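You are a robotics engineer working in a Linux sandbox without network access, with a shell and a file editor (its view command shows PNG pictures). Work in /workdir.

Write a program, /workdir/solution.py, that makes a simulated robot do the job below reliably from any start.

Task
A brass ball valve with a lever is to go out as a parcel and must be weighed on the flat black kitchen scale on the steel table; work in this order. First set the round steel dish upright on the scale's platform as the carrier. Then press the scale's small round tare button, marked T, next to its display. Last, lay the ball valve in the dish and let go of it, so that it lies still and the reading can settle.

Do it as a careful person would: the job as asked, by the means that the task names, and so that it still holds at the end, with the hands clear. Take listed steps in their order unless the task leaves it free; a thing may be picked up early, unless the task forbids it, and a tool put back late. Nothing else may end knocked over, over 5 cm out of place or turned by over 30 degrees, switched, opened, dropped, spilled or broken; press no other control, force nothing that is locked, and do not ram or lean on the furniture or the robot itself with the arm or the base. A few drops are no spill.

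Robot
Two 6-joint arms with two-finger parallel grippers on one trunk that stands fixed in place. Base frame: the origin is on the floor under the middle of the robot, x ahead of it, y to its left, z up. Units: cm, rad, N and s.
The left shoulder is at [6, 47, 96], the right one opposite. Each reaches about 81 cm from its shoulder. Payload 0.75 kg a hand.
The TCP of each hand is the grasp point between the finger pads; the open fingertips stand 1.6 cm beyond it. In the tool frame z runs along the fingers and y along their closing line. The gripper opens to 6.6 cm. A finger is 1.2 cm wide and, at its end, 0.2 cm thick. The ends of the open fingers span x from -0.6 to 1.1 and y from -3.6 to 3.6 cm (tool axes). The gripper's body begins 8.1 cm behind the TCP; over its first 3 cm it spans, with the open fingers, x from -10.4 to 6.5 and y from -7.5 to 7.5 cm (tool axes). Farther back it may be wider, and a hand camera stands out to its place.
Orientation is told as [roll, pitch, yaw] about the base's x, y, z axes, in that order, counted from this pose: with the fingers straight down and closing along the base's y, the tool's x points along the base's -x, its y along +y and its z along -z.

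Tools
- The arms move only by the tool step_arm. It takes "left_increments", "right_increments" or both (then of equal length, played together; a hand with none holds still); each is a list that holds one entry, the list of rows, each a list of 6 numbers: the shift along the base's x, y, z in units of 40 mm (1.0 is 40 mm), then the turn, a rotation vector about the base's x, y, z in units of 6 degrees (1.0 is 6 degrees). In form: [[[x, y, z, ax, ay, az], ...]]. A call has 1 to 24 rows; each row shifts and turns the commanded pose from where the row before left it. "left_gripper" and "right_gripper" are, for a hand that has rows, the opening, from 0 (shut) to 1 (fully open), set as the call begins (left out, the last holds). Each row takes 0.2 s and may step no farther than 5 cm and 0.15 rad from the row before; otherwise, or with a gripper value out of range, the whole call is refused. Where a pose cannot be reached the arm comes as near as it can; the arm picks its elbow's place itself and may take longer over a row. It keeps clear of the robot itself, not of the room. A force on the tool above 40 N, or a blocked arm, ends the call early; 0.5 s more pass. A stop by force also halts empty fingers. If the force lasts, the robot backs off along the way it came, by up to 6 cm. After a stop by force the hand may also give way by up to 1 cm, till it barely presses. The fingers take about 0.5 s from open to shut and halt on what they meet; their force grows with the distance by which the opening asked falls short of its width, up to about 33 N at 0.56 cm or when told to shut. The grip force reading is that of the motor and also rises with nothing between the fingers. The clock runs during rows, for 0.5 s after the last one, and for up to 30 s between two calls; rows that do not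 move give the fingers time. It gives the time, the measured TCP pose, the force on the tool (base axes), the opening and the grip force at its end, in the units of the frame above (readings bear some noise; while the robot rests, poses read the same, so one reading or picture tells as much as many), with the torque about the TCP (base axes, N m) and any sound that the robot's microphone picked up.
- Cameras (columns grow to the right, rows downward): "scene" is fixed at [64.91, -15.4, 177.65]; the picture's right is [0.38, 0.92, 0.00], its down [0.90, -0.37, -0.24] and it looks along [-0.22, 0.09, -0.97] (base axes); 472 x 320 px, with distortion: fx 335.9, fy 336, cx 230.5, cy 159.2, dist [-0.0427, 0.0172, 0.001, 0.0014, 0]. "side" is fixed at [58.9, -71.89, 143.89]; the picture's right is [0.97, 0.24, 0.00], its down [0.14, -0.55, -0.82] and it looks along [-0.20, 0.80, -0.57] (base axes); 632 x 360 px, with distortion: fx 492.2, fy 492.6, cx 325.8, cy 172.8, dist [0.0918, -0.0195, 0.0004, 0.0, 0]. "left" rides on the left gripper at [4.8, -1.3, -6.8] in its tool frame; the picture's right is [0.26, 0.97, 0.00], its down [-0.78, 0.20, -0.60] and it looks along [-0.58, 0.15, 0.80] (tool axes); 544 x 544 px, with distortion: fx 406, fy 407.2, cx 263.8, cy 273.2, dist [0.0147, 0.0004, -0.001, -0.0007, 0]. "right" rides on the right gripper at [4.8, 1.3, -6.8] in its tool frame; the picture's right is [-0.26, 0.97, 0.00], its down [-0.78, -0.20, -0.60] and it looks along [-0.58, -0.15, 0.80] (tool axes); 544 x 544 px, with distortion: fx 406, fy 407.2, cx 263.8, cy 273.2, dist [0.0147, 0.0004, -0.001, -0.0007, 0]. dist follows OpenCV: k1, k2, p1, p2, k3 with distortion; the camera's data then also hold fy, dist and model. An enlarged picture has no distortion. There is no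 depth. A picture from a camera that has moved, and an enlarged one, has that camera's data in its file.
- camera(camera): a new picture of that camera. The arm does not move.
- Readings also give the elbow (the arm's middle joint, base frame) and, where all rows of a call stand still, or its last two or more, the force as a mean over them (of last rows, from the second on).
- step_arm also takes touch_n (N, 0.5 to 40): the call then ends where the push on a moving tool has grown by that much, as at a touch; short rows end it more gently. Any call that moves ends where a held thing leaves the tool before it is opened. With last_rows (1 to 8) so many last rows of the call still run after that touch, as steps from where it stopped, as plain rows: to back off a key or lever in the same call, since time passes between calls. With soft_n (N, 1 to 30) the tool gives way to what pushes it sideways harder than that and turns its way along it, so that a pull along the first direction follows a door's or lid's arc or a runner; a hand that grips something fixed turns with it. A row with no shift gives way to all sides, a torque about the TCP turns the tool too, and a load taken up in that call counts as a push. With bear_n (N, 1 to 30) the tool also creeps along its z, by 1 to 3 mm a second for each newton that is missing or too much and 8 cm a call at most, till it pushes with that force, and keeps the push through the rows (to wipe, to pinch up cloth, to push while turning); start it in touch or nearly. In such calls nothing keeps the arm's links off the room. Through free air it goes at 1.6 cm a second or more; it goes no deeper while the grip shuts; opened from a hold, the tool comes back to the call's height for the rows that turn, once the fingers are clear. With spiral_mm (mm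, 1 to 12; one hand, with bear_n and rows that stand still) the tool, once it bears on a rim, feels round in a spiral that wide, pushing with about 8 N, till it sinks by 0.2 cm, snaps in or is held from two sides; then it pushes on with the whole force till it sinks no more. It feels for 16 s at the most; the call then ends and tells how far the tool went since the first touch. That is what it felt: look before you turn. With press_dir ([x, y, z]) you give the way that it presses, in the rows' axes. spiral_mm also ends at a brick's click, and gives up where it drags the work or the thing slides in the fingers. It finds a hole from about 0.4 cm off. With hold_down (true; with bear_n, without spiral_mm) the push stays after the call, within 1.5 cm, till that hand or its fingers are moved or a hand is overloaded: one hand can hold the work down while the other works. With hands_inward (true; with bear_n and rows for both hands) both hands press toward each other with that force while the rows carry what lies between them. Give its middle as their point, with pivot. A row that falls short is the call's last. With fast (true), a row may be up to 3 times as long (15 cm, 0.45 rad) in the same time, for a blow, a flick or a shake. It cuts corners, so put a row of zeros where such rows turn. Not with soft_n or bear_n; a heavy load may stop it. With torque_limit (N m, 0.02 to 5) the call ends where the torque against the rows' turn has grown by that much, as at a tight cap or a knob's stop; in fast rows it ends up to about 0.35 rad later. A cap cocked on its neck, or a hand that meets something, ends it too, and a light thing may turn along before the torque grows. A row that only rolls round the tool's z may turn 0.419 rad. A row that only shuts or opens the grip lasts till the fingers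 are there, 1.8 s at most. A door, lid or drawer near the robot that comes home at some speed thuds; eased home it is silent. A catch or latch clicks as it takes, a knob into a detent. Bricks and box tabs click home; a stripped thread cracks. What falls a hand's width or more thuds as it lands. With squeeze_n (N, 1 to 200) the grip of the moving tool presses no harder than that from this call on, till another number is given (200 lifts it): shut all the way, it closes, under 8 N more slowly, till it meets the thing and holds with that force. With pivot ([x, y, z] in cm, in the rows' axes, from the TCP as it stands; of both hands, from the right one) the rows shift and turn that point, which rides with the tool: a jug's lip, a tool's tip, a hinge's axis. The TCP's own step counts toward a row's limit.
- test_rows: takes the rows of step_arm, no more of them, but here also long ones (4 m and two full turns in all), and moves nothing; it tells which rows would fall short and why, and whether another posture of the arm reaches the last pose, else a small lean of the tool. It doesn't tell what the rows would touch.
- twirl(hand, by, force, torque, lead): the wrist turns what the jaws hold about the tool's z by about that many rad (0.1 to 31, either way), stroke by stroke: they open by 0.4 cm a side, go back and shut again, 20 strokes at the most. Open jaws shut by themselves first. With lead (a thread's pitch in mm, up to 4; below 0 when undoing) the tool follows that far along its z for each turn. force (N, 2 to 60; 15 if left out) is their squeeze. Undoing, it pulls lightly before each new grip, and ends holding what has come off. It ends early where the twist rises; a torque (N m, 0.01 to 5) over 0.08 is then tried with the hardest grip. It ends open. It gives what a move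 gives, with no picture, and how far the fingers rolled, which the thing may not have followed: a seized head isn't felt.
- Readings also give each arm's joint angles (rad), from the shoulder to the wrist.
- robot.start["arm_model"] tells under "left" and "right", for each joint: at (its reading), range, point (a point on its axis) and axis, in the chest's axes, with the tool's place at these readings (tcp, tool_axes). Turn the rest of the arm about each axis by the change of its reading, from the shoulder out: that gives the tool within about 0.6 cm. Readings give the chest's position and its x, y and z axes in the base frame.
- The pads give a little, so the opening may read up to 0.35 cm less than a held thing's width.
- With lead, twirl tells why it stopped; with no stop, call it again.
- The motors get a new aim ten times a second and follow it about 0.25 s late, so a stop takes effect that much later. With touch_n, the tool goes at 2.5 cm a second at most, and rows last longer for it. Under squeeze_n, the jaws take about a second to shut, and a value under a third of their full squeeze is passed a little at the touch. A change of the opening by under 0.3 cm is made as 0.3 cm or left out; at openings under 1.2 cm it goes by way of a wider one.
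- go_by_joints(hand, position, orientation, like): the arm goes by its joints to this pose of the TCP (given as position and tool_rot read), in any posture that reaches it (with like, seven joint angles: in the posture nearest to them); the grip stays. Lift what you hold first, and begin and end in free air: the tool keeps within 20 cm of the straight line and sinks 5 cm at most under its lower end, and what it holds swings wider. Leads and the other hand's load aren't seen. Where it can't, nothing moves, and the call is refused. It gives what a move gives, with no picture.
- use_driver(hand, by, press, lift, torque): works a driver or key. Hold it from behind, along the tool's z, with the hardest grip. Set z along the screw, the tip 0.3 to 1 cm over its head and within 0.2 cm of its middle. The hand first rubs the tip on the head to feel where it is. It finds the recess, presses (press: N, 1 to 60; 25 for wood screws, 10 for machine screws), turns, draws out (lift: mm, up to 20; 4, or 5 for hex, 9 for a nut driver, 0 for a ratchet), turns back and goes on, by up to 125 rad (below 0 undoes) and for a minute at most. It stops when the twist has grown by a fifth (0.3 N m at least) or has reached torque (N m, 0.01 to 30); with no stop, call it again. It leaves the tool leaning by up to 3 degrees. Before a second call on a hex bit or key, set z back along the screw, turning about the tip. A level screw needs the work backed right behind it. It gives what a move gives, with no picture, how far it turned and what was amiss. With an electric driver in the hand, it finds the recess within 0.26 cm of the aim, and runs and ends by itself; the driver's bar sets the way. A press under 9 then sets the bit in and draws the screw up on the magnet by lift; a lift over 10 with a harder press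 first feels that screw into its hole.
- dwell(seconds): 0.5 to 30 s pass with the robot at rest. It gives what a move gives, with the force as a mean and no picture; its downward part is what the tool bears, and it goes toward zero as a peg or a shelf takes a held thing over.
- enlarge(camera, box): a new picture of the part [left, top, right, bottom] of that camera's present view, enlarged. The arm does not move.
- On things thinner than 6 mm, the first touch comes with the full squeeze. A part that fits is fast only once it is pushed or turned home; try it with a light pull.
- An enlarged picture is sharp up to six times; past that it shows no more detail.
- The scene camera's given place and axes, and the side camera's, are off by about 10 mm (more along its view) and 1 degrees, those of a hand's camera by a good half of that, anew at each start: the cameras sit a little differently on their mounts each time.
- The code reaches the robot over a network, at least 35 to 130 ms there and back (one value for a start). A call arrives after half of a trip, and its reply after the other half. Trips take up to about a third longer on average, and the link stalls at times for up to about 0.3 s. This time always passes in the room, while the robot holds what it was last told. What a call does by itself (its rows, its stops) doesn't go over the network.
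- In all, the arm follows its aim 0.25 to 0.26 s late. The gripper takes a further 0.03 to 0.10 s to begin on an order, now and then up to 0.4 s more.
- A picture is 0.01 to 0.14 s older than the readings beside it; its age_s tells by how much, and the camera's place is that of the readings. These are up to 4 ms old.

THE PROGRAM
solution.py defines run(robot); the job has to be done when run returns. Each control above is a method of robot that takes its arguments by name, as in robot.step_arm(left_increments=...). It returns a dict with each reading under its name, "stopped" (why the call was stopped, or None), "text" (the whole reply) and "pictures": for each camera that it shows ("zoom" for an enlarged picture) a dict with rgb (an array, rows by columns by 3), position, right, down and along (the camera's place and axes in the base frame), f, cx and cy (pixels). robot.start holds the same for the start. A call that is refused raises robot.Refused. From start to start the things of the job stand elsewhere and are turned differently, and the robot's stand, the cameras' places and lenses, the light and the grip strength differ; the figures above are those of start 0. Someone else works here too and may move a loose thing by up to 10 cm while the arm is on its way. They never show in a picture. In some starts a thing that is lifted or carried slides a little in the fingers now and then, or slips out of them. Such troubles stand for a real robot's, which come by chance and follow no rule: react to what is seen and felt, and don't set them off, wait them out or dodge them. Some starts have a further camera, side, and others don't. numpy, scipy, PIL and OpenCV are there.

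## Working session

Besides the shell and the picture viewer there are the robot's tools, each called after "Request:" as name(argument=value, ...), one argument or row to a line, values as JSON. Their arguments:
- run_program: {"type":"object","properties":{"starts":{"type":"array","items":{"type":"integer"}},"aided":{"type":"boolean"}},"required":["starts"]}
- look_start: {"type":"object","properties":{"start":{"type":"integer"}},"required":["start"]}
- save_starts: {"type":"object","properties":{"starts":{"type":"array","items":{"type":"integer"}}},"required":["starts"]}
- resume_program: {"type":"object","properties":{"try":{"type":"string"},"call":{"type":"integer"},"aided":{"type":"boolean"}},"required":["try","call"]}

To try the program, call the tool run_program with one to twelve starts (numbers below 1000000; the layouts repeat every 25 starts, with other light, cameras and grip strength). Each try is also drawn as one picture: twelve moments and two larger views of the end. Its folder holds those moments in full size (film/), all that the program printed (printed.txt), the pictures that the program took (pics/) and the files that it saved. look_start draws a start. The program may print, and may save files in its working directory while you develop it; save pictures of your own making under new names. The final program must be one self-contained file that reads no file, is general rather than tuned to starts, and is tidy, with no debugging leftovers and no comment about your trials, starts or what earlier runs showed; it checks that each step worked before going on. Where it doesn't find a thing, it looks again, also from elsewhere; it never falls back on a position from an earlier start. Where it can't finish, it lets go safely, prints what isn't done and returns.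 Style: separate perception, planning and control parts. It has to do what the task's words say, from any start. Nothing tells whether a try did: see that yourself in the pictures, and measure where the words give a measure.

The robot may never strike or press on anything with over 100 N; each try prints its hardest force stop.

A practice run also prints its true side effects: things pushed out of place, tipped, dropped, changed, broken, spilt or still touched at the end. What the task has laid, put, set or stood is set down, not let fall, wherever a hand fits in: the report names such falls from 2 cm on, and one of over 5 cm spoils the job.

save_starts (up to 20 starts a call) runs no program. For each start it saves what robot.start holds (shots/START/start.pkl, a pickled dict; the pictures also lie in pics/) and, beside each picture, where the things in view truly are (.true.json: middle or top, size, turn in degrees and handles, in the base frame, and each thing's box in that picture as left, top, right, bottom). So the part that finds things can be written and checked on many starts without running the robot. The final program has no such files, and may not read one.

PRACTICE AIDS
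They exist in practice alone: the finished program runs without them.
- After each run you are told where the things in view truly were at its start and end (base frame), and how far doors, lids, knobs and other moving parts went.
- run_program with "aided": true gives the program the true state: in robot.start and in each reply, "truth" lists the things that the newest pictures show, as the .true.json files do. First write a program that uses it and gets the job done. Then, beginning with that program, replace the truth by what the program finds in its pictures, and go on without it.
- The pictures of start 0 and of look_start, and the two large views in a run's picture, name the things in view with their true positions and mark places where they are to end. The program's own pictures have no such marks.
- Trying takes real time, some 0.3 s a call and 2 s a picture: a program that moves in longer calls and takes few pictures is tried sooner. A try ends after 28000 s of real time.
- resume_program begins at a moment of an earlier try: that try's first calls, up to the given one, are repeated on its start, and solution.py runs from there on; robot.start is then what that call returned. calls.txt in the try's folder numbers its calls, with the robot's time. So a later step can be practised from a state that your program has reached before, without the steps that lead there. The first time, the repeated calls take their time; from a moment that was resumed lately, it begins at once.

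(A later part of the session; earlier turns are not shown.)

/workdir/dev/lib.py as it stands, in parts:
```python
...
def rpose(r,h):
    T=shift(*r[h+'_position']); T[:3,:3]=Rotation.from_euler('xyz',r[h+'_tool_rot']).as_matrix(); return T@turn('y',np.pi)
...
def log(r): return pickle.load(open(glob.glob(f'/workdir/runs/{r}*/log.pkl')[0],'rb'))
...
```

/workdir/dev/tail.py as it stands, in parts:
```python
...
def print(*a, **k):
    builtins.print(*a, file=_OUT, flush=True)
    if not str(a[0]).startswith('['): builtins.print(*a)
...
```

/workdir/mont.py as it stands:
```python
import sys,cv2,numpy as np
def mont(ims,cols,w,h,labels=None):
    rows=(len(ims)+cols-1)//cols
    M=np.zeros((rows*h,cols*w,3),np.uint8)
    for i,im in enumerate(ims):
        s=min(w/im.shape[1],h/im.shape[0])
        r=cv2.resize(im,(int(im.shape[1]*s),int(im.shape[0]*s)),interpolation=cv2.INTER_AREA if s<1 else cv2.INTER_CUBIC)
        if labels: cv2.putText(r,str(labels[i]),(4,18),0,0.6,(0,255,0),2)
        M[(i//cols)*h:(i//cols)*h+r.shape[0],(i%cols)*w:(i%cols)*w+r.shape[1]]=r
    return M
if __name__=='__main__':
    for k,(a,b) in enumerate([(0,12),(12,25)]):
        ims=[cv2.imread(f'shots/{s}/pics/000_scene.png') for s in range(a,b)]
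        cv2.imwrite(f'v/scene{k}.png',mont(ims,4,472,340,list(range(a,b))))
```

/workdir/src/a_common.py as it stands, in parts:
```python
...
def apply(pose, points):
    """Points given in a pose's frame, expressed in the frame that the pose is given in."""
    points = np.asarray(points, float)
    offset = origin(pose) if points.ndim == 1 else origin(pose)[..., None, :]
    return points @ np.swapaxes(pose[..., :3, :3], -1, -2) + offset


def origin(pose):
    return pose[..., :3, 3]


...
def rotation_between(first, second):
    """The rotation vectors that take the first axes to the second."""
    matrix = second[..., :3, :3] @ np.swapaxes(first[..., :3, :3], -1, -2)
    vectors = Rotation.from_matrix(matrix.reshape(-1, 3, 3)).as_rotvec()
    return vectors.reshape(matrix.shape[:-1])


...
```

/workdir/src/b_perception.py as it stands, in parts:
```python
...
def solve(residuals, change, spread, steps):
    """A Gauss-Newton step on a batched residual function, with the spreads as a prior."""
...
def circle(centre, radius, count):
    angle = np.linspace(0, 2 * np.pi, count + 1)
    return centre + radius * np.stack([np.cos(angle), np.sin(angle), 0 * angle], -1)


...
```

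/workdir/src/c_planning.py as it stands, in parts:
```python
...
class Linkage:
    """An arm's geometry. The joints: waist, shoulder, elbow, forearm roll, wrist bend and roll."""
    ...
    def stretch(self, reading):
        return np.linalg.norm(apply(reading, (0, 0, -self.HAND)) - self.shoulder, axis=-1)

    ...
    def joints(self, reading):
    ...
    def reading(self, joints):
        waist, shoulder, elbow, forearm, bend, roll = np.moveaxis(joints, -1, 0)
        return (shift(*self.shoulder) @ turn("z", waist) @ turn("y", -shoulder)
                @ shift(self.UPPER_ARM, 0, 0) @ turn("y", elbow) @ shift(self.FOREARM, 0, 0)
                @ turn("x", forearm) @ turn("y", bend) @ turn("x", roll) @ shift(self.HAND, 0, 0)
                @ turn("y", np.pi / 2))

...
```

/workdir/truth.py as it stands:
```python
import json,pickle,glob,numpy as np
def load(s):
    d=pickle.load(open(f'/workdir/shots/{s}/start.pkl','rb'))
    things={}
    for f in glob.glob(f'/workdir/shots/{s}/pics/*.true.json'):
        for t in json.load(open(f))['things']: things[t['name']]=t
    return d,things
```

```bash
cd /workdir; for s in 13; do cut -c1-250 runs/009_start$s/trace.txt | sed -n '1,400p' | grep -v "sight(scale\|sight(dish" | sed -n '20,150p'; done
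```

```text
[20 42s]   move(2..[ 50.3  -26.68  95.39] yaw -165 tilt 15, 3.00, inf) -> None (0.0s) right err [-0.04 -0.14 -0.31] F [-14.1, -4.5, 0.0] w 4.21
[21 42s]   follow(right, dish) -> Sighting([ 47.97 -18.45  85.31] yaw 0 tilt 0 cam [ 0.06 -0.25  0.01] score 0.11) (0.1s) | true [40.7, -12.9, 87.1] yaw 92.0 tilt 0
[22 44s]   move(1..[ 50.12 -25.99  91.74] yaw -165 tilt 15, 0.80) -> None (0.0s) right err [-0.21 -0.08 -0.04] F [3.7, 0.4, 6.2] w 4.21
[23 44s]   follow(right, dish) -> Sighting([ 47.8  -18.72  85.42] yaw 0 tilt 0 cam [ 0.02  0.   -0.  ] score 0.00) (0.0s) | true [40.7, -12.9, 87.1] yaw 92.0 tilt 0
[24 46s]   move(1..[ 49.97 -25.43  88.76] yaw -165 tilt 15, 0.80) -> None (0.0s) right err [-0.07 -0.04  0.03] F [4.1, 0.2, 6.5] w 4.21
[25 46s]   follow(right, dish) -> Sighting([ 47.56 -18.75  85.57] yaw 0 tilt 0 cam [-0.15  0.04 -0.01] score 0.00) (0.1s) | true [40.7, -12.9, 87.1] yaw 92.0 tilt 0
[26]   opening right 0.0 w 0.00 | true [40.7, -12.9, 87.1] yaw 92.0 tilt 0
Setback: the fingers don't hold the dish
[26 48s] > recover()
[27 51s]   move(1..[ 50.18 -26.64  95.17] yaw -165 tilt 15, 1.00) -> None (0.0s) right err [ 0.1   0.13 -0.1 ] F [-1.0, 1.1, -8.8] w 0.00
[27 51s] > survey()
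[28 54s]   move(2..[ 29. -33. 110.] yaw 180 tilt 0, 3.00, inf) -> None (0.0s) right err [ 0.26 -0.04  0.99] F [9.9, 3.9, 4.2] w 0.00
[29]   opening right 6.6 w 6.60 
[30 56s]   sight(valve, view, 0.00) -> Sighting([ 75.12 -18.66  86.69] yaw 84 tilt 0 cam [0. 0. 0.] score 0.81) (0.3s) | true [75.3, -17.5, 87.2] yaw 83.0 tilt 0
[30 56s]   plan_handling(dish, False) -> Transfer(left Grip(dish at [-3.2   6.24  3.35] lean 15 askew 0 open 4.2) to [59.78  7.25 86.72] yaw 0 tilt 0 final True cost 1.3) (0.6s) 
[30 56s] > inspect(left, dish)
[31 63s]   move(2..[33.48 -3.   98.8 ] yaw 119 tilt 20, 3.00, inf) -> None (0.0s) left err [-0.08  0.03 -1.4 ] F [-10.7, 21.2, -4.9] w 6.60
[32 63s]   plan_handling(dish, False, left) -> Transfer(left Grip(dish at [-3.2   6.24  3.35] lean 15 askew 0 open 4.2) to [59.78  7.25 86.72] yaw 0 tilt 0 final True cost 1.5) (0.6s) 
[32 63s] > take(left, Grip(dish at [-3.2   6.24  3.35] lean 15 askew 0 open 4.2))
[33]   opening left 4.2 w 4.21 
[34 70s]   move(2..[36.09 -6.27 95.11] yaw -150 tilt 15, 3.00, inf) -> None (0.0s) left err [-0.11  0.19 -0.51] F [-16.6, 30.9, -6.7] w 4.21
[35 70s]   follow(left, dish) -> Sighting([ 40.18 -13.84  85.31] yaw 0 tilt 0 cam [ 0.59  0.13 -0.01] score 0.94) (0.0s) | true [40.7, -12.9, 87.1] yaw 92.0 tilt 0
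[36 73s]   move(1..[36.45 -6.88 91.46] yaw -150 tilt 15, 0.80) -> None (0.0s) left err [-0.12  0.1  -0.26] F [4.9, -9.8, 6.1] w 4.21
[37 73s]   follow(left, dish) -> Sighting([ 40.01 -13.88  85.38] yaw 0 tilt 0 cam [0.4  0.21 0.  ] score 0.85) (0.0s) | true [40.7, -12.9, 87.1] yaw 92.0 tilt 0
[38 75s]   move(1..[36.74 -7.39 88.48] yaw -150 tilt 15, 0.80) -> None (0.0s) left err [0.   0.07 0.21] F [-10.7, 18.8, 0.2] w 4.21
[39 75s]   follow(left, dish) -> Sighting([ 40.03 -13.83  85.27] yaw 0 tilt 0 cam [0.1  0.01 0.  ] score 0.84) (0.1s) | true [40.7, -12.9, 87.1] yaw 92.0 tilt 0
[40]   opening left 0.0 w 0.30 | true [40.1, -13.1, 87.1] yaw 85.0 tilt 0
[43 81s]   move(1..[36.74 -7.39 90.68] yaw -150 tilt 19, 0.70) -> None (0.0s) left err [-0.04 -0.1  -0.07] F [10.4, -18.1, -6.3] w 0.25| true [39.7, -13.3, 88.7] yaw 84.0 tilt 2
[43 81s] > put(left, Grip(dish at [-3.2   6.24  3.35] lean 15 askew 0 open 4.2), [59.78  7.25 86.72] yaw 0 tilt 0, True)
[45 87s]   move(2..[56.58 13.49 92.27] yaw -150 tilt 19, 1.60, 0.70) -> None (0.0s) left err [0.1  0.05 0.2 ] F [0.3, 0.9, 2.3] w 0.25| true [59.5, 7.4, 90.8] yaw 84.0 tilt 1
[46 89s]   move(1..[56.58 13.49 91.17] yaw -150 tilt 19, 0.70) -> None (0.0s) left err [0.08 0.09 0.08] F [-4.7, 3.9, -0.6] w 0.25| true [59.4, 7.4, 89.6] yaw 84.0 tilt 0
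[50 93s]   feel_down(2.60, 0.60) -> True (0.0s) [56.78 13.55 90.46] yaw -150 tilt 20 F [14.3, -5.7, 14.1] w 0.25
[52]   opening left 4.2 w 4.14 | true [59.6, 7.3, 88.9] yaw 84.0 tilt 0
[53 98s]   move(1..[56.09 14.85 97.52] yaw -150 tilt 20, 1.00) -> None (0.0s) left err [ 0.33 -0.44  0.54] F [-4.3, 2.0, -9.8] w 4.14
[53 98s] > survey()
[54 102s]   move(2..[ 29.  33. 110.] yaw 180 tilt 0, 3.00, inf) -> None (0.0s) left err [ 0.18 -0.13  1.88] F [11.6, -5.7, 8.3] w 4.14
[55]   opening left 6.6 w 6.55 
[56 103s]   sight(valve, view, 0.00) -> Sighting([ 75.18 -18.69  86.7 ] yaw 85 tilt 0 cam [0. 0. 0.] score 0.81) (0.3s) | true [75.3, -17.5, 87.2] yaw 83.0 tilt 0
[56 103s] > tare()
[57 108s]   move(2..[45.18  8.63 97.06] yaw 136 tilt 10, 3.00, inf) -> None (0.0s) left err [-0.14  0.27 -1.06] F [-17.8, 18.2, -5.4] w 6.55
[59]   opening left 0.0 w 0.00 
[60 112s]   move(2..[49.28  1.94 92.09] yaw 134 tilt 20, 3.00, inf) -> None (0.0s) left err [-0.31  0.11 -0.49] F [-18.7, 20.4, -2.2] w 0.00
[61 114s]   move(1..[49.28  1.94 89.59] yaw 134 tilt 20, 0.70) -> None (0.0s) left err [-0.02 -0.07 -0.03] F [4.0, -4.8, 6.4] w 0.00
   !! heard 63 click
[63 116s]   feel_down(2.00, 0.80) -> True (0.0s) [49.28  1.87 88.78] yaw 134 tilt 20 F [1.3, -3.0, 7.3] w 0.00
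[64 118s]   move(1..[49.28  1.94 92.59] yaw 134 tilt 20, 1.00) -> None (0.0s) left err [ 0.26 -0.05 -0.44] F [-1.3, 2.1, -6.9] w 0.00
[65 122s]   move(2..[ 29.  33. 110.] yaw 180 tilt 0, 3.00, inf) -> None (0.0s) left err [ 0.15 -0.27  1.92] F [9.3, -8.3, 6.7] w 0.00
[66]   opening left 6.6 w 6.60 
[67 124s]   display_is_zero() -> True (0.3s) 
[67 124s] > survey()
[68 124s]   sight(valve, view, 0.00) -> Sighting([ 75.15 -18.69  86.68] yaw 84 tilt 0 cam [0. 0. 0.] score 0.81) (0.4s) | true [75.3, -17.5, 87.2] yaw 83.0 tilt 0
[68 124s]   plan_handling(valve, False) -> Spin(right [ 2.6   1.62 -0.2 ] -> [ 3.    0.63 -0.2 ] lean 54 cost 11.5) (1.4s) 
[68 124s] > inspect(right, valve)
[69 131s]   move(2..[ 61.24 -35.84 105.14] yaw -171 tilt 25, 3.00, inf) -> None (0.0s) right err [-0.05 -0.04 -0.89] F [-15.4, -3.0, -3.8] w 6.60
[70 131s]   note_bottle(1..view) -> None (0.1s) [ 78.8  -36.2   84.94] yaw 100 tilt 0| true [78.1, -36.0, 96.2] yaw -90.0 tilt 0 skew {'left': array([-0.89,  2.44, -0.52]), 'right': array([-1.87, -3.16, -1.29])}
[71 134s]   move(2..[ 66.55 -21.53  94.34] yaw -158 tilt 35, 3.00, inf) -> None (0.0s) right err [-0.26  0.03 -0.68] F [-23.2, -9.9, -1.9] w 6.60
[72 134s]   sight(valve, view, 0.03) -> Sighting([ 75.61 -18.11  86.96] yaw 80 tilt 0 cam [-0.11 -0.25  0.43] score 0.94) (0.3s) | true [75.3, -17.5, 87.2] yaw 83.0 tilt 0
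[72 134s]   plan_handling(valve, False, right) -> Spin(right [ 2.6   1.62 -0.2 ] -> [ 3.    0.63 -0.2 ] lean 54 cost 15.4) (1.3s) 
[72 134s] > spin(right, 7..[2.47 1.47 1.1 ] yaw 122 tilt 54)
[73]   opening right 0.0 w 0.00 
[74 139s]   move(2..[ 68.12 -16.92  92.8 ] yaw -157 tilt 54, 3.00, inf) -> None (0.0s) right err [-0.2  -0.02 -0.49] F [2.0, 0.1, 4.6] w 0.00
[75 139s]   follow(right, valve) -> Sighting([ 75.83 -18.86  86.86] yaw 81 tilt 0 cam [0.01 0.   0.03] score 0.95) (0.1s) | true [75.3, -17.5, 87.2] yaw 83.0 tilt 0
[76 142s]   move(1..[ 70.38 -16.84  90.09] yaw -157 tilt 54, 0.80) -> None (0.0s) right err [0.1  0.03 0.03] F [-25.0, -10.4, 0.3] w 0.00
[77 142s]   follow(right, valve) -> Sighting([ 75.89 -18.77  86.77] yaw 80 tilt 0 cam [-0.01 -0.    0.01] score 0.92) (0.1s) | true [75.3, -17.5, 87.2] yaw 83.0 tilt 0
[78 144s]   move(1..[ 72.13 -16.02  87.87] yaw -158 tilt 54, 0.80) -> None (0.0s) right err [-0.08 -0.11 -0.03] F [-28.2, -11.6, 1.4] w 0.00
Setback: the valve has been moved
[79 144s] > recover()
[80 146s]   move(1..[ 68.31 -17.67  92.58] yaw -158 tilt 54, 1.00) -> None (0.0s) right err [ 0.07  0.05 -0.32] F [23.3, 10.5, -4.0] w 0.00
[80 146s] > survey()
[81 151s]   move(2..[ 29. -33. 110.] yaw 180 tilt 0, 3.00, inf) -> None (0.0s) right err [0.17 0.09 2.19] F [6.5, 3.1, 1.7] w 0.00
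[82]   opening right 6.6 w 6.60 
[83 153s]   sight(valve, view, 0.00) -> Sighting([ 75.13 -18.68  86.71] yaw 84 tilt 0 cam [0. 0. 0.] score 0.81) (0.4s) | true [75.3, -17.5, 87.2] yaw 83.0 tilt 0
[83 153s]   plan_handling(valve, False) -> Spin(right [ 2.6   1.62 -0.2 ] -> [ 3.    0.63 -0.2 ] lean 54 cost 10.4) (1.3s) 
[83 153s] > inspect(right, valve)
[84 159s]   move(2..[ 61.49 -36.61 103.7 ] yaw -172 tilt 30, 3.00, inf) -> None (0.0s) right err [ 0.23  0.12 -0.8 ] F [-20.5, -2.5, -5.5] w 6.60
[85 159s]   note_bottle(1..view) -> None (0.1s) [ 79.2  -36.2   84.94] yaw 80 tilt 0| true [78.1, -36.0, 96.2] yaw -90.0 tilt 0 skew {'left': array([-0.89,  2.44, -0.52]), 'right': array([-1.87, -3.16, -1.29])}
[86 162s]   move(2..[ 66.53 -21.52  94.38] yaw -158 tilt 35, 3.00, inf) -> None (0.0s) right err [-0.28 -0.07 -0.63] F [-25.5, -10.4, -3.5] w 6.60
[87 162s]   sight(valve, view, 0.03) -> Sighting([ 75.69 -17.96  87.  ] yaw 79 tilt 0 cam [ 0.39 -0.2   0.65] score 0.94) (0.5s) | true [75.3, -17.5, 87.2] yaw 83.0 tilt 0
[87 162s]   plan_handling(valve, False, right) -> Spin(right [-3.2   1.62 -0.2 ] -> [-3.56  0.43 -0.2 ] lean 49 cost 16.9) (1.2s) 
[87 162s] > spin(right, 7..[-4.04  1.16  1.18] yaw 123 tilt 49)
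[88]   opening right 0.0 w 0.00 
[89 167s]   move(2..[ 67.54 -22.26  93.26] yaw -157 tilt 49, 3.00, inf) -> None (0.0s) right err [-0.09 -0.04 -0.46] F [24.1, 9.3, -2.0] w 0.00
[90 167s]   follow(right, valve) -> Sighting([ 76.19 -18.53  86.97] yaw 81 tilt 0 cam [0.01 0.   0.04] score 0.94) (0.2s) | true [75.3, -17.5, 87.2] yaw 83.0 tilt 0
[91 170s]   move(1..[ 70.09 -22.27  90.44] yaw -155 tilt 49, 0.80) -> None (0.0s) right err [-0.14 -0.1   0.14] F [-23.6, -6.7, 0.7] w 0.00
[92 170s]   follow(right, valve) -> Sighting([ 76.22 -18.39  87.04] yaw 83 tilt 0 cam [-0.    0.    0.01] score 0.91) (0.1s) | true [75.3, -17.5, 87.2] yaw 83.0 tilt 0
[93 172s]   move(1..[ 71.73 -21.52  88.22] yaw -154 tilt 49, 0.80) -> None (0.0s) right err [-0.13  0.   -0.01] F [-25.5, -6.8, 1.1] w 0.00
Setback: the valve has been moved
[94 172s] > recover()
[95 174s]   move(1..[ 68.21 -23.19  93.28] yaw -154 tilt 49, 1.00) -> None (0.0s) right err [ 0.32  0.04 -0.3 ] F [22.7, 6.3, -3.1] w 0.00
[95 174s] > survey()
[96 179s]   move(2..[ 29. -33. 110.] yaw 180 tilt 0, 3.00, inf) -> None (0.0s) right err [0.33 0.18 2.13] F [10.9, 5.8, 6.3] w 0.00
[97]   opening right 6.6 w 6.60 
[98 181s]   sight(valve, view, 0.00) -> Sighting([ 75.12 -18.69  86.71] yaw 84 tilt 0 cam [0. 0. 0.] score 0.81) (0.3s) | true [75.3, -17.5, 87.2] yaw 83.0 tilt 0
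[98 181s]   plan_handling(valve, False) -> Spin(right [ 2.6   1.62 -0.2 ] -> [ 3.    0.63 -0.2 ] lean 54 cost 10.4) (1.2s) 
[98 181s] > inspect(right, valve)
[99 187s]   move(2..[ 61.89 -36.59 103.7 ] yaw -172 tilt 30, 3.00, inf) -> None (0.0s) right err [-0.01 -0.01 -1.07] F [-19.6, -2.5, -5.1] w 6.60
[100 187s]   note_bottle(1..view) -> None (0.1s) [ 78.8  -36.2   84.94] yaw 80 tilt 0| true [78.1, -36.0, 96.2] yaw -90.0 tilt 0 skew {'left': array([-0.89,  2.44, -0.52]), 'right': array([-1.87, -3.16, -1.29])}
[101 190s]   move(2..[ 66.52 -21.53  94.38] yaw -158 tilt 35, 3.00, inf) -> None (0.0s) right err [-0.23 -0.02 -0.37] F [-25.9, -10.5, -4.7] w 6.60
[102 190s]   sight(valve, view, 0.03) -> Sighting([ 75.55 -18.12  87.02] yaw 79 tilt 0 cam [-0.35 -0.35  0.44] score 0.94) (0.4s) | true [75.3, -17.5, 87.2] yaw 83.0 tilt 0
[102 190s]   plan_handling(valve, False, right) -> Spin(right [-2.6   1.62 -0.2 ] -> [-2.05 -2.28 -0.2 ] lean 54 cost 15.0) (1.3s) 
[102 190s] > spin(right, 7..[-2.59 -1.45  1.1 ] yaw 123 tilt 54)
[103]   opening right 0.0 w 0.00 
[104 195s]   move(2..[ 67.15 -21.97  92.86] yaw -157 tilt 54, 3.00, inf) -> None (0.0s) right err [ 0.02 -0.1  -0.46] F [22.3, 8.5, -2.8] w 0.00
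[105 195s]   follow(right, valve) -> Sighting([ 76.11 -18.82  86.99] yaw 80 tilt 0 cam [-0.01  0.    0.04] score 0.94) (0.1s) | true [75.3, -17.5, 87.2] yaw 83.0 tilt 0
[106 197s]   move(1..[ 69.82 -21.93  90.22] yaw -156 tilt 54, 0.80) -> None (0.0s) right err [-0.1   0.05  0.15] F [-21.5, -5.9, 1.8] w 0.00
[107 197s]   follow(right, valve) -> Sighting([ 76.19 -18.66  87.02] yaw 81 tilt 0 cam [-0.01 -0.01  0.02] score 0.90) (0.2s) | true [75.3, -17.5, 87.2] yaw 83.0 tilt 0
[108 200s]   move(1..[ 71.6  -21.12  88.12] yaw -155 tilt 54, 0.80) -> None (0.0s) right err [-0.15 -0.11 -0.07] F [-23.1, -6.8, 2.2] w 0.00
[109 200s]   follow(right, valve) -> Sighting([ 75.97 -18.61  86.98] yaw 80 tilt 0 cam [-0.02  0.   -0.  ] score 0.81) (0.1s) | true [75.3, -17.5, 87.2] yaw 83.0 tilt 0
[110 204s]   move(6..[ 76.93 -21.43  88.08] yaw -157 tilt 54, 0.45) -> None (0.0s) right err [ 0.1  -0.11 -0.25] F [-32.3, -10.8, 1.6] w 0.00
[111 206s]   move(2..[ 73.2  -23.01  92.82] yaw -157 tilt 54, 1.00) -> None (0.0s) right err [ 0.19  0.14 -0.48] F [31.5, 10.9, -2.3] w 0.00
[111 206s] > survey()
[112 212s]   move(2..[ 29. -33. 110.] yaw 180 tilt 0, 3.00, inf) -> None (0.0s) right err [0.17 0.1  2.41] F [7.8, 3.5, 4.2] w 0.00
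[113]   opening right 6.6 w 6.60 
[114 214s]   sight(valve, view, 0.00) -> Sighting([ 76.55 -18.47  86.7 ] yaw 140 tilt 0 cam [0. 0. 0.] score 0.95) (0.3s) | true [76.9, -17.2, 87.2] yaw 140.0 tilt 0
[114 214s]   plan_handling(valve, False) -> Spin(right [-2.6   1.62 -0.2 ] -> [-3.06  0.1  -0.2 ] lean 59 cost 16.4) (1.0s) 
[114 214s] > inspect(right, valve)
[115 219s]   move(2..[ 61.49 -36.61 103.7 ] yaw -172 tilt 30, 3.00, inf) -> None (0.0s) right err [-0.03  0.08 -0.84] F [-19.3, -2.6, -5.5] w 6.60
[116 219s]   note_bottle(1..view) -> None (0.1s) [ 78.8  -36.2   84.94] yaw 80 tilt 0| true [78.1, -36.0, 96.2] yaw -90.0 tilt 0 skew {'left': array([-0.89,  2.44, -0.52]), 'right': array([-1.87, -3.16, -1.29])}
[117 222s]   move(2..[ 67.35 -21.51  93.55] yaw -158 tilt 40, 3.00, inf) -> None (0.0s) right err [-0.28 -0.14 -0.56] F [-21.4, -9.2, -0.5] w 6.60
[118 222s]   sight(valve, view, 0.03) -> Sighting([ 77.83 -17.74  87.09] yaw 140 tilt 0 cam [ 0.56 -0.9   1.17] score 0.94) (0.2s) | true [76.9, -17.2, 87.2] yaw 140.0 tilt 0
[118 222s]   plan_handling(valve, False, right) -> Spin(right [ 3.2   1.62 -0.2 ] -> [ 3.56  0.43 -0.2 ] lean 54 cost 21.3) (1.2s) 
[118 222s] > spin(right, 7..[4.02 1.3  1.1 ] yaw 62 tilt 54)
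[119]   opening right 0.0 w 0.00 
[120 227s]   move(2..[ 68.58 -20.13  92.93] yaw -158 tilt 54, 3.00, inf) -> None (0.0s) right err [-0.02  0.03 -0.65] F [24.4, 9.6, -3.0] w 0.00
[121 227s]   follow(right, valve) -> Sighting([ 77.8  -18.57  86.94] yaw 139 tilt 0 cam [-0.   -0.02 -0.01] score 0.94) (0.1s) | true [76.9, -17.2, 87.2] yaw 140.0 tilt 0
[122 229s]   move(1..[ 70.58 -19.94  90.18] yaw -159 tilt 54, 0.80) -> None (0.0s) right err [-0.08 -0.08  0.2 ] F [-23.8, -8.2, 0.6] w 0.00
[123 229s]   follow(right, valve) -> Sighting([ 77.76 -18.53  86.89] yaw 139 tilt 0 cam [ 0.01 -0.    0.03] score 0.94) (0.1s) | true [76.9, -17.2, 87.2] yaw 140.0 tilt 0
[124 231s]   move(1..[ 72.24 -19.32  88.  ] yaw -159 tilt 54, 0.80) -> None (0.0s) right err [ 0.01 -0.01 -0.07] F [-26.9, -8.7, 1.6] w 0.00
[125 231s]   follow(right, valve) -> Sighting([ 77.72 -18.44  86.79] yaw 139 tilt 0 cam [0.01 0.01 0.01] score 0.95) (0.1s) | true [76.9, -17.2, 87.2] yaw 140.0 tilt 0
[126 234s]   move(6..[ 73.82 -16.79  87.89] yaw -159 tilt 54, 0.45) -> None (0.0s) right err [-0.04 -0.09 -0.05] F [-30.5, -15.0, 1.7] w 0.00
[127 236s]   move(2..[ 70.05 -18.26  92.63] yaw -159 tilt 54, 1.00) -> None (0.0s) right err [ 0.23  0.09 -0.39] F [28.0, 11.6, -2.0] w 0.00
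```

```bash
cd /workdir; cat > dev/fric.py <<'EOF'
exec(open('/workdir/dev/lib.py').read())
def jac(lk,q):
    T=lk.reading(q); J=np.zeros((6,6))
    for i in range(6):
        d=np.zeros(6); d[i]=1e-5; U=lk.reading(q+d)
        J[:3,i]=(origin(U)-origin(T))/1e-5/100; J[3:,i]=rotation_between(T,U)/1e-5
    return J
if __name__=='__main__':
  rows=[]
  for r in sorted(glob.glob('/workdir/runs/00[79]*')):
    r=r.split('/')[-1]; L=pickle.load(open(f'/workdir/runs/{r}/log.pkl','rb')); last={}; out=[]
    for name,x in L:
        if name!='step_arm': continue
        a=x['args']; h='left' if 'left_increments' in a else 'right'
        lk=Linkage(np.add(x['chest position'],(6,47 if h=='left' else -47,0)))
        M=rpose(x,h); q=lk.joints(M); J=jac(lk,q)
        tau=J.T@np.r_[x[h+'_contact_force'],x[h+'_wrist_torque']]
        d=q-last.get(h,q); last[h]=q
        rows.append((r,x['n'],h,q,tau,d,lk.stretch(M),np.array(x[h+'_contact_force']),x['stopped'],x[h+'_gripper_width']))
  pickle.dump(rows,open('/tmp/fric.pkl','wb'))
  import collections
  g=collections.defaultdict(list)
  for r in rows:
      if r[9]>4 or r[9]<0.05: g[r[0],r[2]].append(r[4])
  for k,v in g.items():
      v=np.array(v); print(k,len(v),'p5',np.percentile(v,8,0),'p95',np.percentile(v,92,0))
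  for r in rows:
      if r[8]: print(r[0],r[1],r[2],'q',r[3],'tau',r[4],'stretch %.1f'%r[6],r[7])
EOF
python dev/fric.py
```

```text
('007_start1', 'left') 50 p5 [-0.61 -3.95 -6.27 -0.22 -3.02 -0.05] p95 [0.69 3.7  6.18 0.14 4.7  0.06]
('007_start1', 'right') 13 p5 [-0.89 -2.94 -3.75 -0.11 -2.97 -0.06] p95 [0.63 0.08 5.87 0.84 4.23 0.09]
('009_start0', 'left') 31 p5 [-0.47 -3.44 -3.99 -0.27 -2.98 -0.05] p95 [0.69 2.61 6.13 0.16 4.64 0.06]
('009_start0', 'right') 22 p5 [-1.27 -3.88 -3.5  -0.27 -2.46 -0.05] p95 [0.72 0.8  6.19 0.55 4.68 0.07]
('009_start13', 'left') 21 p5 [-0.53 -4.22 -4.34 -0.21 -2.88 -0.07] p95 [0.74 4.04 7.09 0.2  5.18 0.04]
('009_start13', 'right') 130 p5 [-0.66 -2.23 -4.7  -0.27 -3.74 -0.06] p95 [0.99 0.3  6.13 0.13 4.46 0.06]
('009_start15', 'left') 33 p5 [-0.85 -3.68 -4.33 -0.24 -2.94 -0.05] p95 [0.9  3.54 6.99 0.31 4.98 0.06]
('009_start15', 'right') 48 p5 [-0.91 -3.1  -4.63 -0.19 -3.44 -0.06] p95 [0.68 0.22 7.35 0.2  5.26 0.09]
('009_start2', 'left') 240 p5 [-0.46 -2.1  -4.05 -0.22 -2.94 -0.06] p95 [0.42 0.25 5.54 0.39 3.98 0.05]
('009_start2', 'right') 171 p5 [-0.5  -2.35 -4.24 -0.29 -2.93 -0.05] p95 [0.45 0.36 6.09 0.23 4.45 0.04]
('009_start24', 'left') 29 p5 [-0.36 -4.1  -4.63 -0.17 -3.16 -0.04] p95 [0.6  3.73 7.04 0.16 5.04 0.03]
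('009_start24', 'right') 139 p5 [-0.45 -3.02 -2.86 -0.2  -0.9  -0.07] p95 [0.49 2.44 4.58 0.25 1.99 0.04]
('009_start7', 'left') 22 p5 [-0.42 -3.96 -4.54 -0.3  -2.99 -0.04] p95 [0.48 3.87 6.96 0.27 5.13 0.04]
('009_start7', 'right') 21 p5 [-0.51 -2.88 -4.9  -0.25 -2.89 -0.06] p95 [1.48 1.35 6.37 0.25 4.94 0.04]
009_start15 116 right q [ 0.43  0.39  0.58 -0.13  0.6   0.26] tau [-0.17 -2.46  3.35  0.06  1.91 -0.03] stretch 58.1 [-12.1  -5.6  -2.3]
009_start15 142 right q [ 0.45  0.44  0.65 -0.24  0.59  0.4 ] tau [-1.2  -3.11  7.25  0.14  4.86 -0.01] stretch 57.5 [-30.8 -15.4  -1.4]
009_start15 170 right q [ 0.46  0.41  0.61 -0.29  0.62  0.48] tau [-1.43 -3.67  7.39  0.2   4.96 -0.02] stretch 57.8 [-30.8 -15.7  -1.8]
009_start15 198 right q [ 0.46  0.4   0.56 -0.32  0.66  0.52] tau [-1.11 -2.74  5.6   0.18  3.92 -0.03] stretch 58.3 [-24.8 -12.6  -1.5]
009_start15 202 right q [ 0.46  0.38  0.58 -0.34  0.62  0.55] tau [-1.73 -3.9   6.6   0.16  4.3  -0.05] stretch 58.1 [-26.  -14.   -2.2]
009_start24 45 right q [ 0.83  0.52  0.56 -0.08  1.27  1.55] tau [ 0.54  0.57 -0.93  0.04 -0.72 -0.02] stretch 58.3 [1.7 3.  0.6]
009_start24 75 right q [ 0.82  0.54  0.59 -0.08  1.25  1.56] tau [-0.04 -6.64  9.05  0.11  6.07 -0.07] stretch 58.0 [-20.6 -21.3  -8.7]
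009_start24 104 right q [ 0.83  0.53  0.54 -0.09  1.29  1.56] tau [-0.2  -3.48  5.59 -0.02  4.21 -0.05] stretch 58.4 [-14.5 -15.5  -4.4]
009_start24 135 right q [ 0.82  0.54  0.58 -0.08  1.24  1.56] tau [-0.62 -6.54  9.46 -0.03  6.59 -0.01] stretch 58.1 [-22.  -24.   -8.2]
009_start24 165 right q [ 0.82  0.54  0.58 -0.08  1.24  1.56] tau [ 0.32  0.41 -0.46 -0.02 -0.33 -0.  ] stretch 58.0 [0.3 1.1 0.4]
009_start24 193 right q [ 0.83  0.5   0.53 -0.1   1.29  1.56] tau [-0.47  1.01 -1.93 -0.23 -1.48 -0.06] stretch 58.5 [6.6 5.6 1.3]
009_start24 221 right q [ 0.82  0.5   0.53 -0.09  1.29  1.56] tau [ 0.09  2.28 -3.81 -0.13 -2.69 -0.01] stretch 58.5 [11.2 11.8  3.3]
009_start24 249 right q [ 0.83  0.49  0.49 -0.1   1.31  1.57] tau [-0.29 -1.49  2.06 -0.01  1.54 -0.04] stretch 58.8 [-4.6 -5.5 -1.7]
009_start24 277 right q [ 0.83  0.5   0.52 -0.1   1.29  1.56] tau [ 0.21  1.74 -2.67 -0.06 -1.8  -0.06] stretch 58.5 [7.6 8.3 2.7]
009_start24 305 right q [ 0.83  0.5   0.51 -0.1   1.3   1.57] tau [-0.64 -4.67  6.97  0.08  5.29  0.01] stretch 58.6 [-16.9 -18.9  -5.2]
009_start24 335 right q [ 0.83  0.52  0.54 -0.08  1.27  1.56] tau [-0.11 -2.81  3.59 -0.04  2.4  -0.02] stretch 58.4 [-8.1 -8.6 -3.8]
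009_start24 364 right q [ 0.83  0.5   0.5  -0.09  1.3   1.56] tau [-0.26 -4.12  6.21  0.01  4.69 -0.01] stretch 58.7 [-16.1 -17.2  -5.1]
009_start7 91 right q [ 0.52  0.28  0.4   0.19  0.6  -0.33] tau [ 1.31 -2.35  5.67 -0.08  4.58 -0.06] stretch 59.4 [-32.8 -17.7   0.4]
009_start7 92 right q [ 0.51  0.32  0.47  0.21  0.58 -0.35] tau [ 1.08 -1.26  4.13 -0.06  3.34 -0.05] stretch 58.9 [-23.4 -12.4   1.2]
```

```bash
cd /workdir; cat > dev/fric2.py <<'EOF'
exec(open('/workdir/dev/fric.py').read().split("if __name__")[0])
rows=[]
for r in sorted(glob.glob('/workdir/runs/00[79]*')):
    r=r.split('/')[-1]; L=pickle.load(open(f'/workdir/runs/{r}/log.pkl','rb')); last={}
    for name,x in L:
        if name!='step_arm': continue
        a=x['args']; h='left' if 'left_increments' in a else 'right'
        lk=Linkage(np.add(x['chest position'],(6,47 if h=='left' else -47,0)))
        M=rpose(x,h); q=lk.joints(M); J=jac(lk,q)
        qc=lk.joints(x['aim'][h]) if x.get('aim') else None
        rows.append(dict(r=r,n=x['n'],h=h,q=q,J=J,qc=qc,F=np.array(x[h+'_contact_force']),M=np.array(x[h+'_wrist_torque']),st=x['stopped'],w=x[h+'_gripper_width'],s=lk.stretch(M),z=M[2,3],d=q-last.get(h,q),rows=len(a[h+'_increments'][0]),T=M)); last[h]=q
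pickle.dump(rows,open('/tmp/fric2.pkl','wb'))
EOF
python dev/fric2.py; cat > /tmp/a.py <<'EOF'
import pickle,numpy as np
np.set_printoptions(precision=2,suppress=True,linewidth=200)
R=[r for r in pickle.load(open('/tmp/fric2.pkl','rb')) if not r['st'] and r['qc'] is not None and (r['w']>4 or r['w']<.05) and r['rows']>4]
print(len(R))
for r in R[:0]: print(r['F'],r['M'])
def model(J,kind,lam):
    if kind=='pos': return np.linalg.solve(J[:3]@J[:3].T+lam*np.eye(3),J[:3])
    if kind=='full': return np.linalg.solve(J@J.T+lam*np.eye(6),J)[:3]
    if kind=='fullw': 
        W=np.diag([1,1,1,lam,lam,lam]); Jw=W@J; return np.linalg.solve(Jw@Jw.T+1e-4*np.eye(6),Jw)[:3]
    if kind=='3': return np.linalg.solve(J[:3,:3]@J[:3,:3].T+lam*np.eye(3),np.c_[J[:3,:3],np.zeros((3,3))])
for kind,lams in (('pos',[0,1e-4,1e-3,3e-3]),('full',[0,1e-4,1e-3,3e-3,1e-2]),('fullw',[.01,.03,.1,.3]),('3',[0,1e-4,1e-3])):
  for lam in lams:
    A=[];b=[]
    for r in R:
        e=r['qc']-r['q']
        P=model(r['J'],kind,lam)
        A.append(np.c_[P*np.tanh(e/np.array([.001,.008,.003,.001,.002,.001])),P]); b.append(r['F'])
    A=np.concatenate(A);b=np.concatenate(b); k=np.linalg.lstsq(A,b,rcond=None)[0]
    print(kind,lam,k,'rms',np.sqrt(np.mean((A@k-b)**2)),np.sqrt(np.mean(b**2)))
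EOF
python /tmp/a.py
```

```text
766
pos 0 [-0.18 -3.4  -3.97 -0.25 -1.26 -0.   -0.07 -5.87 -4.95  0.03  9.45  0.  ] rms 6.444178371227052 9.965409496000477
pos 0.0001 [-0.18 -3.4  -3.97 -0.25 -1.26 -0.   -0.07 -5.89 -4.97  0.03  9.47  0.  ] rms 6.444730496738452 9.965409496000477
pos 0.001 [-0.18 -3.45 -4.01 -0.25 -1.25  0.   -0.08 -6.   -5.09  0.05  9.69  0.  ] rms 6.450469970542998 9.965409496000477
pos 0.003 [-0.19 -3.56 -4.11 -0.26 -1.24  0.   -0.09 -6.23 -5.33  0.06 10.12  0.  ] rms 6.466826104881799 9.965409496000477
full 0 [-0.08 -3.28 -0.57 -0.6   0.61  0.15 -2.32  1.85 -1.49  1.02 -1.84  2.29] rms 6.071675433429616 9.965409496000477
full 0.0001 [-0.07 -3.32 -0.58 -0.6   0.59  0.14 -2.14  1.67 -1.29  0.9  -1.66  2.1 ] rms 6.0474532663490805 9.965409496000477
full 0.001 [-0.04 -3.51 -0.66 -0.6   0.51  0.1  -1.59  0.96 -0.49  0.53 -0.95  1.54] rms 6.0004294506164575 9.965409496000477
full 0.003 [-0.03 -3.76 -0.85 -0.61  0.49  0.09 -1.54  0.33  0.28  0.43 -0.32  1.49] rms 6.075581009644238 9.965409496000477
full 0.01 [-0.04 -4.23 -1.49 -0.57  0.5   0.09 -1.79 -1.15  2.13  0.45  1.15  1.75] rms 6.3661526051397015 9.965409496000477
fullw 0.01 [-0.18 -3.81 -1.34 -0.41 -0.91  0.01 -0.   -8.64  1.85  0.03 10.55 -0.06] rms 6.002147477662689 9.965409496000477
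fullw 0.03 [-0.05 -3.7  -0.72 -0.19  0.44  0.06 -1.26 -3.77  3.63 -0.44  3.89  1.39] rms 6.0306563276648415 9.965409496000477
fullw 0.1 [-0.07 -3.39 -0.62 -0.51  0.57  0.13 -2.02  1.32 -0.89  0.67 -1.33  1.98] rms 6.02433870426575 9.965409496000477
fullw 0.3 [-0.07 -3.33 -0.59 -0.59  0.59  0.14 -2.12  1.65 -1.27  0.88 -1.64  2.09] rms 6.0440535597727685 9.965409496000477
3 0 [ 0.02 -2.21 -1.51  0.    0.    0.   -0.04 -0.03  0.7   0.    0.    0.  ] rms 7.239645821233546 9.965409496000477
3 0.0001 [ 0.02 -2.22 -1.52  0.    0.    0.   -0.04 -0.03  0.7   0.    0.    0.  ] rms 7.238694759878646 9.965409496000477
3 0.001 [ 0.02 -2.25 -1.59  0.    0.    0.   -0.04 -0.03  0.75  0.    0.    0.  ] rms 7.235315336763277 9.965409496000477
```

```bash
cd /workdir; cat > /tmp/a.py <<'EOF'
exec(open('/workdir/dev/lib.py').read())
R=[r for r in pickle.load(open('/tmp/fric2.pkl','rb')) if not r['st'] and r['qc'] is not None and (r['w']>4 or r['w']<.05) and r['rows']>4]
def Jw(q):
    lk=Linkage((0,0,0)); f=lambda q: apply(lk.reading(q),(0,0,-lk.HAND))/100
    return np.stack([(f(q+1e-5*np.eye(6)[i])-f(q))/1e-5 for i in range(3)],1)
T=np.array([Jw(r['q']).T@r['F'] for r in R]); S=np.array([r['s'] for r in R]); F=np.array([np.linalg.norm(r['F']) for r in R])
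from PIL import Image
import cv2
im=np.full((900,1400,3),255,np.uint8)
def plot(x,y,x0,y0,xr,yr,lab):
    cv2.rectangle(im,(x0,y0),(x0+440,y0+420),(0,0,0)); cv2.putText(im,lab+' x%s y%s'%(xr,yr),(x0+5,y0+15),0,.45,(0,0,0))
    for a,b,s in zip(x,y,S): cv2.circle(im,(int(x0+440*(a-xr[0])/(xr[1]-xr[0])),int(y0+420-420*(b-yr[0])/(yr[1]-yr[0]))),2,(255,0,0) if s<52 else (0,160,0) if s<57 else (0,0,255),-1)
plot(T[:,1],T[:,2],10,10,(-5,5),(-5,5),'sh vs el')
plot(S,F,470,10,(30,61),(0,45),'F vs stretch')
plot(S,T[:,2],930,10,(30,61),(-5,5),'el vs stretch')
plot(S,T[:,1],10,450,(30,61),(-5,5),'sh vs stretch')
plot(S,T[:,0],470,450,(30,61),(-2,2),'waist vs stretch')
plot(np.array([r['q'][4] for r in R]),F,930,450,(0,2),(0,45),'F vs bend')
cv2.imwrite('v/f.png',im)
EOF
python /tmp/a.py
```

```text
(no output)
```

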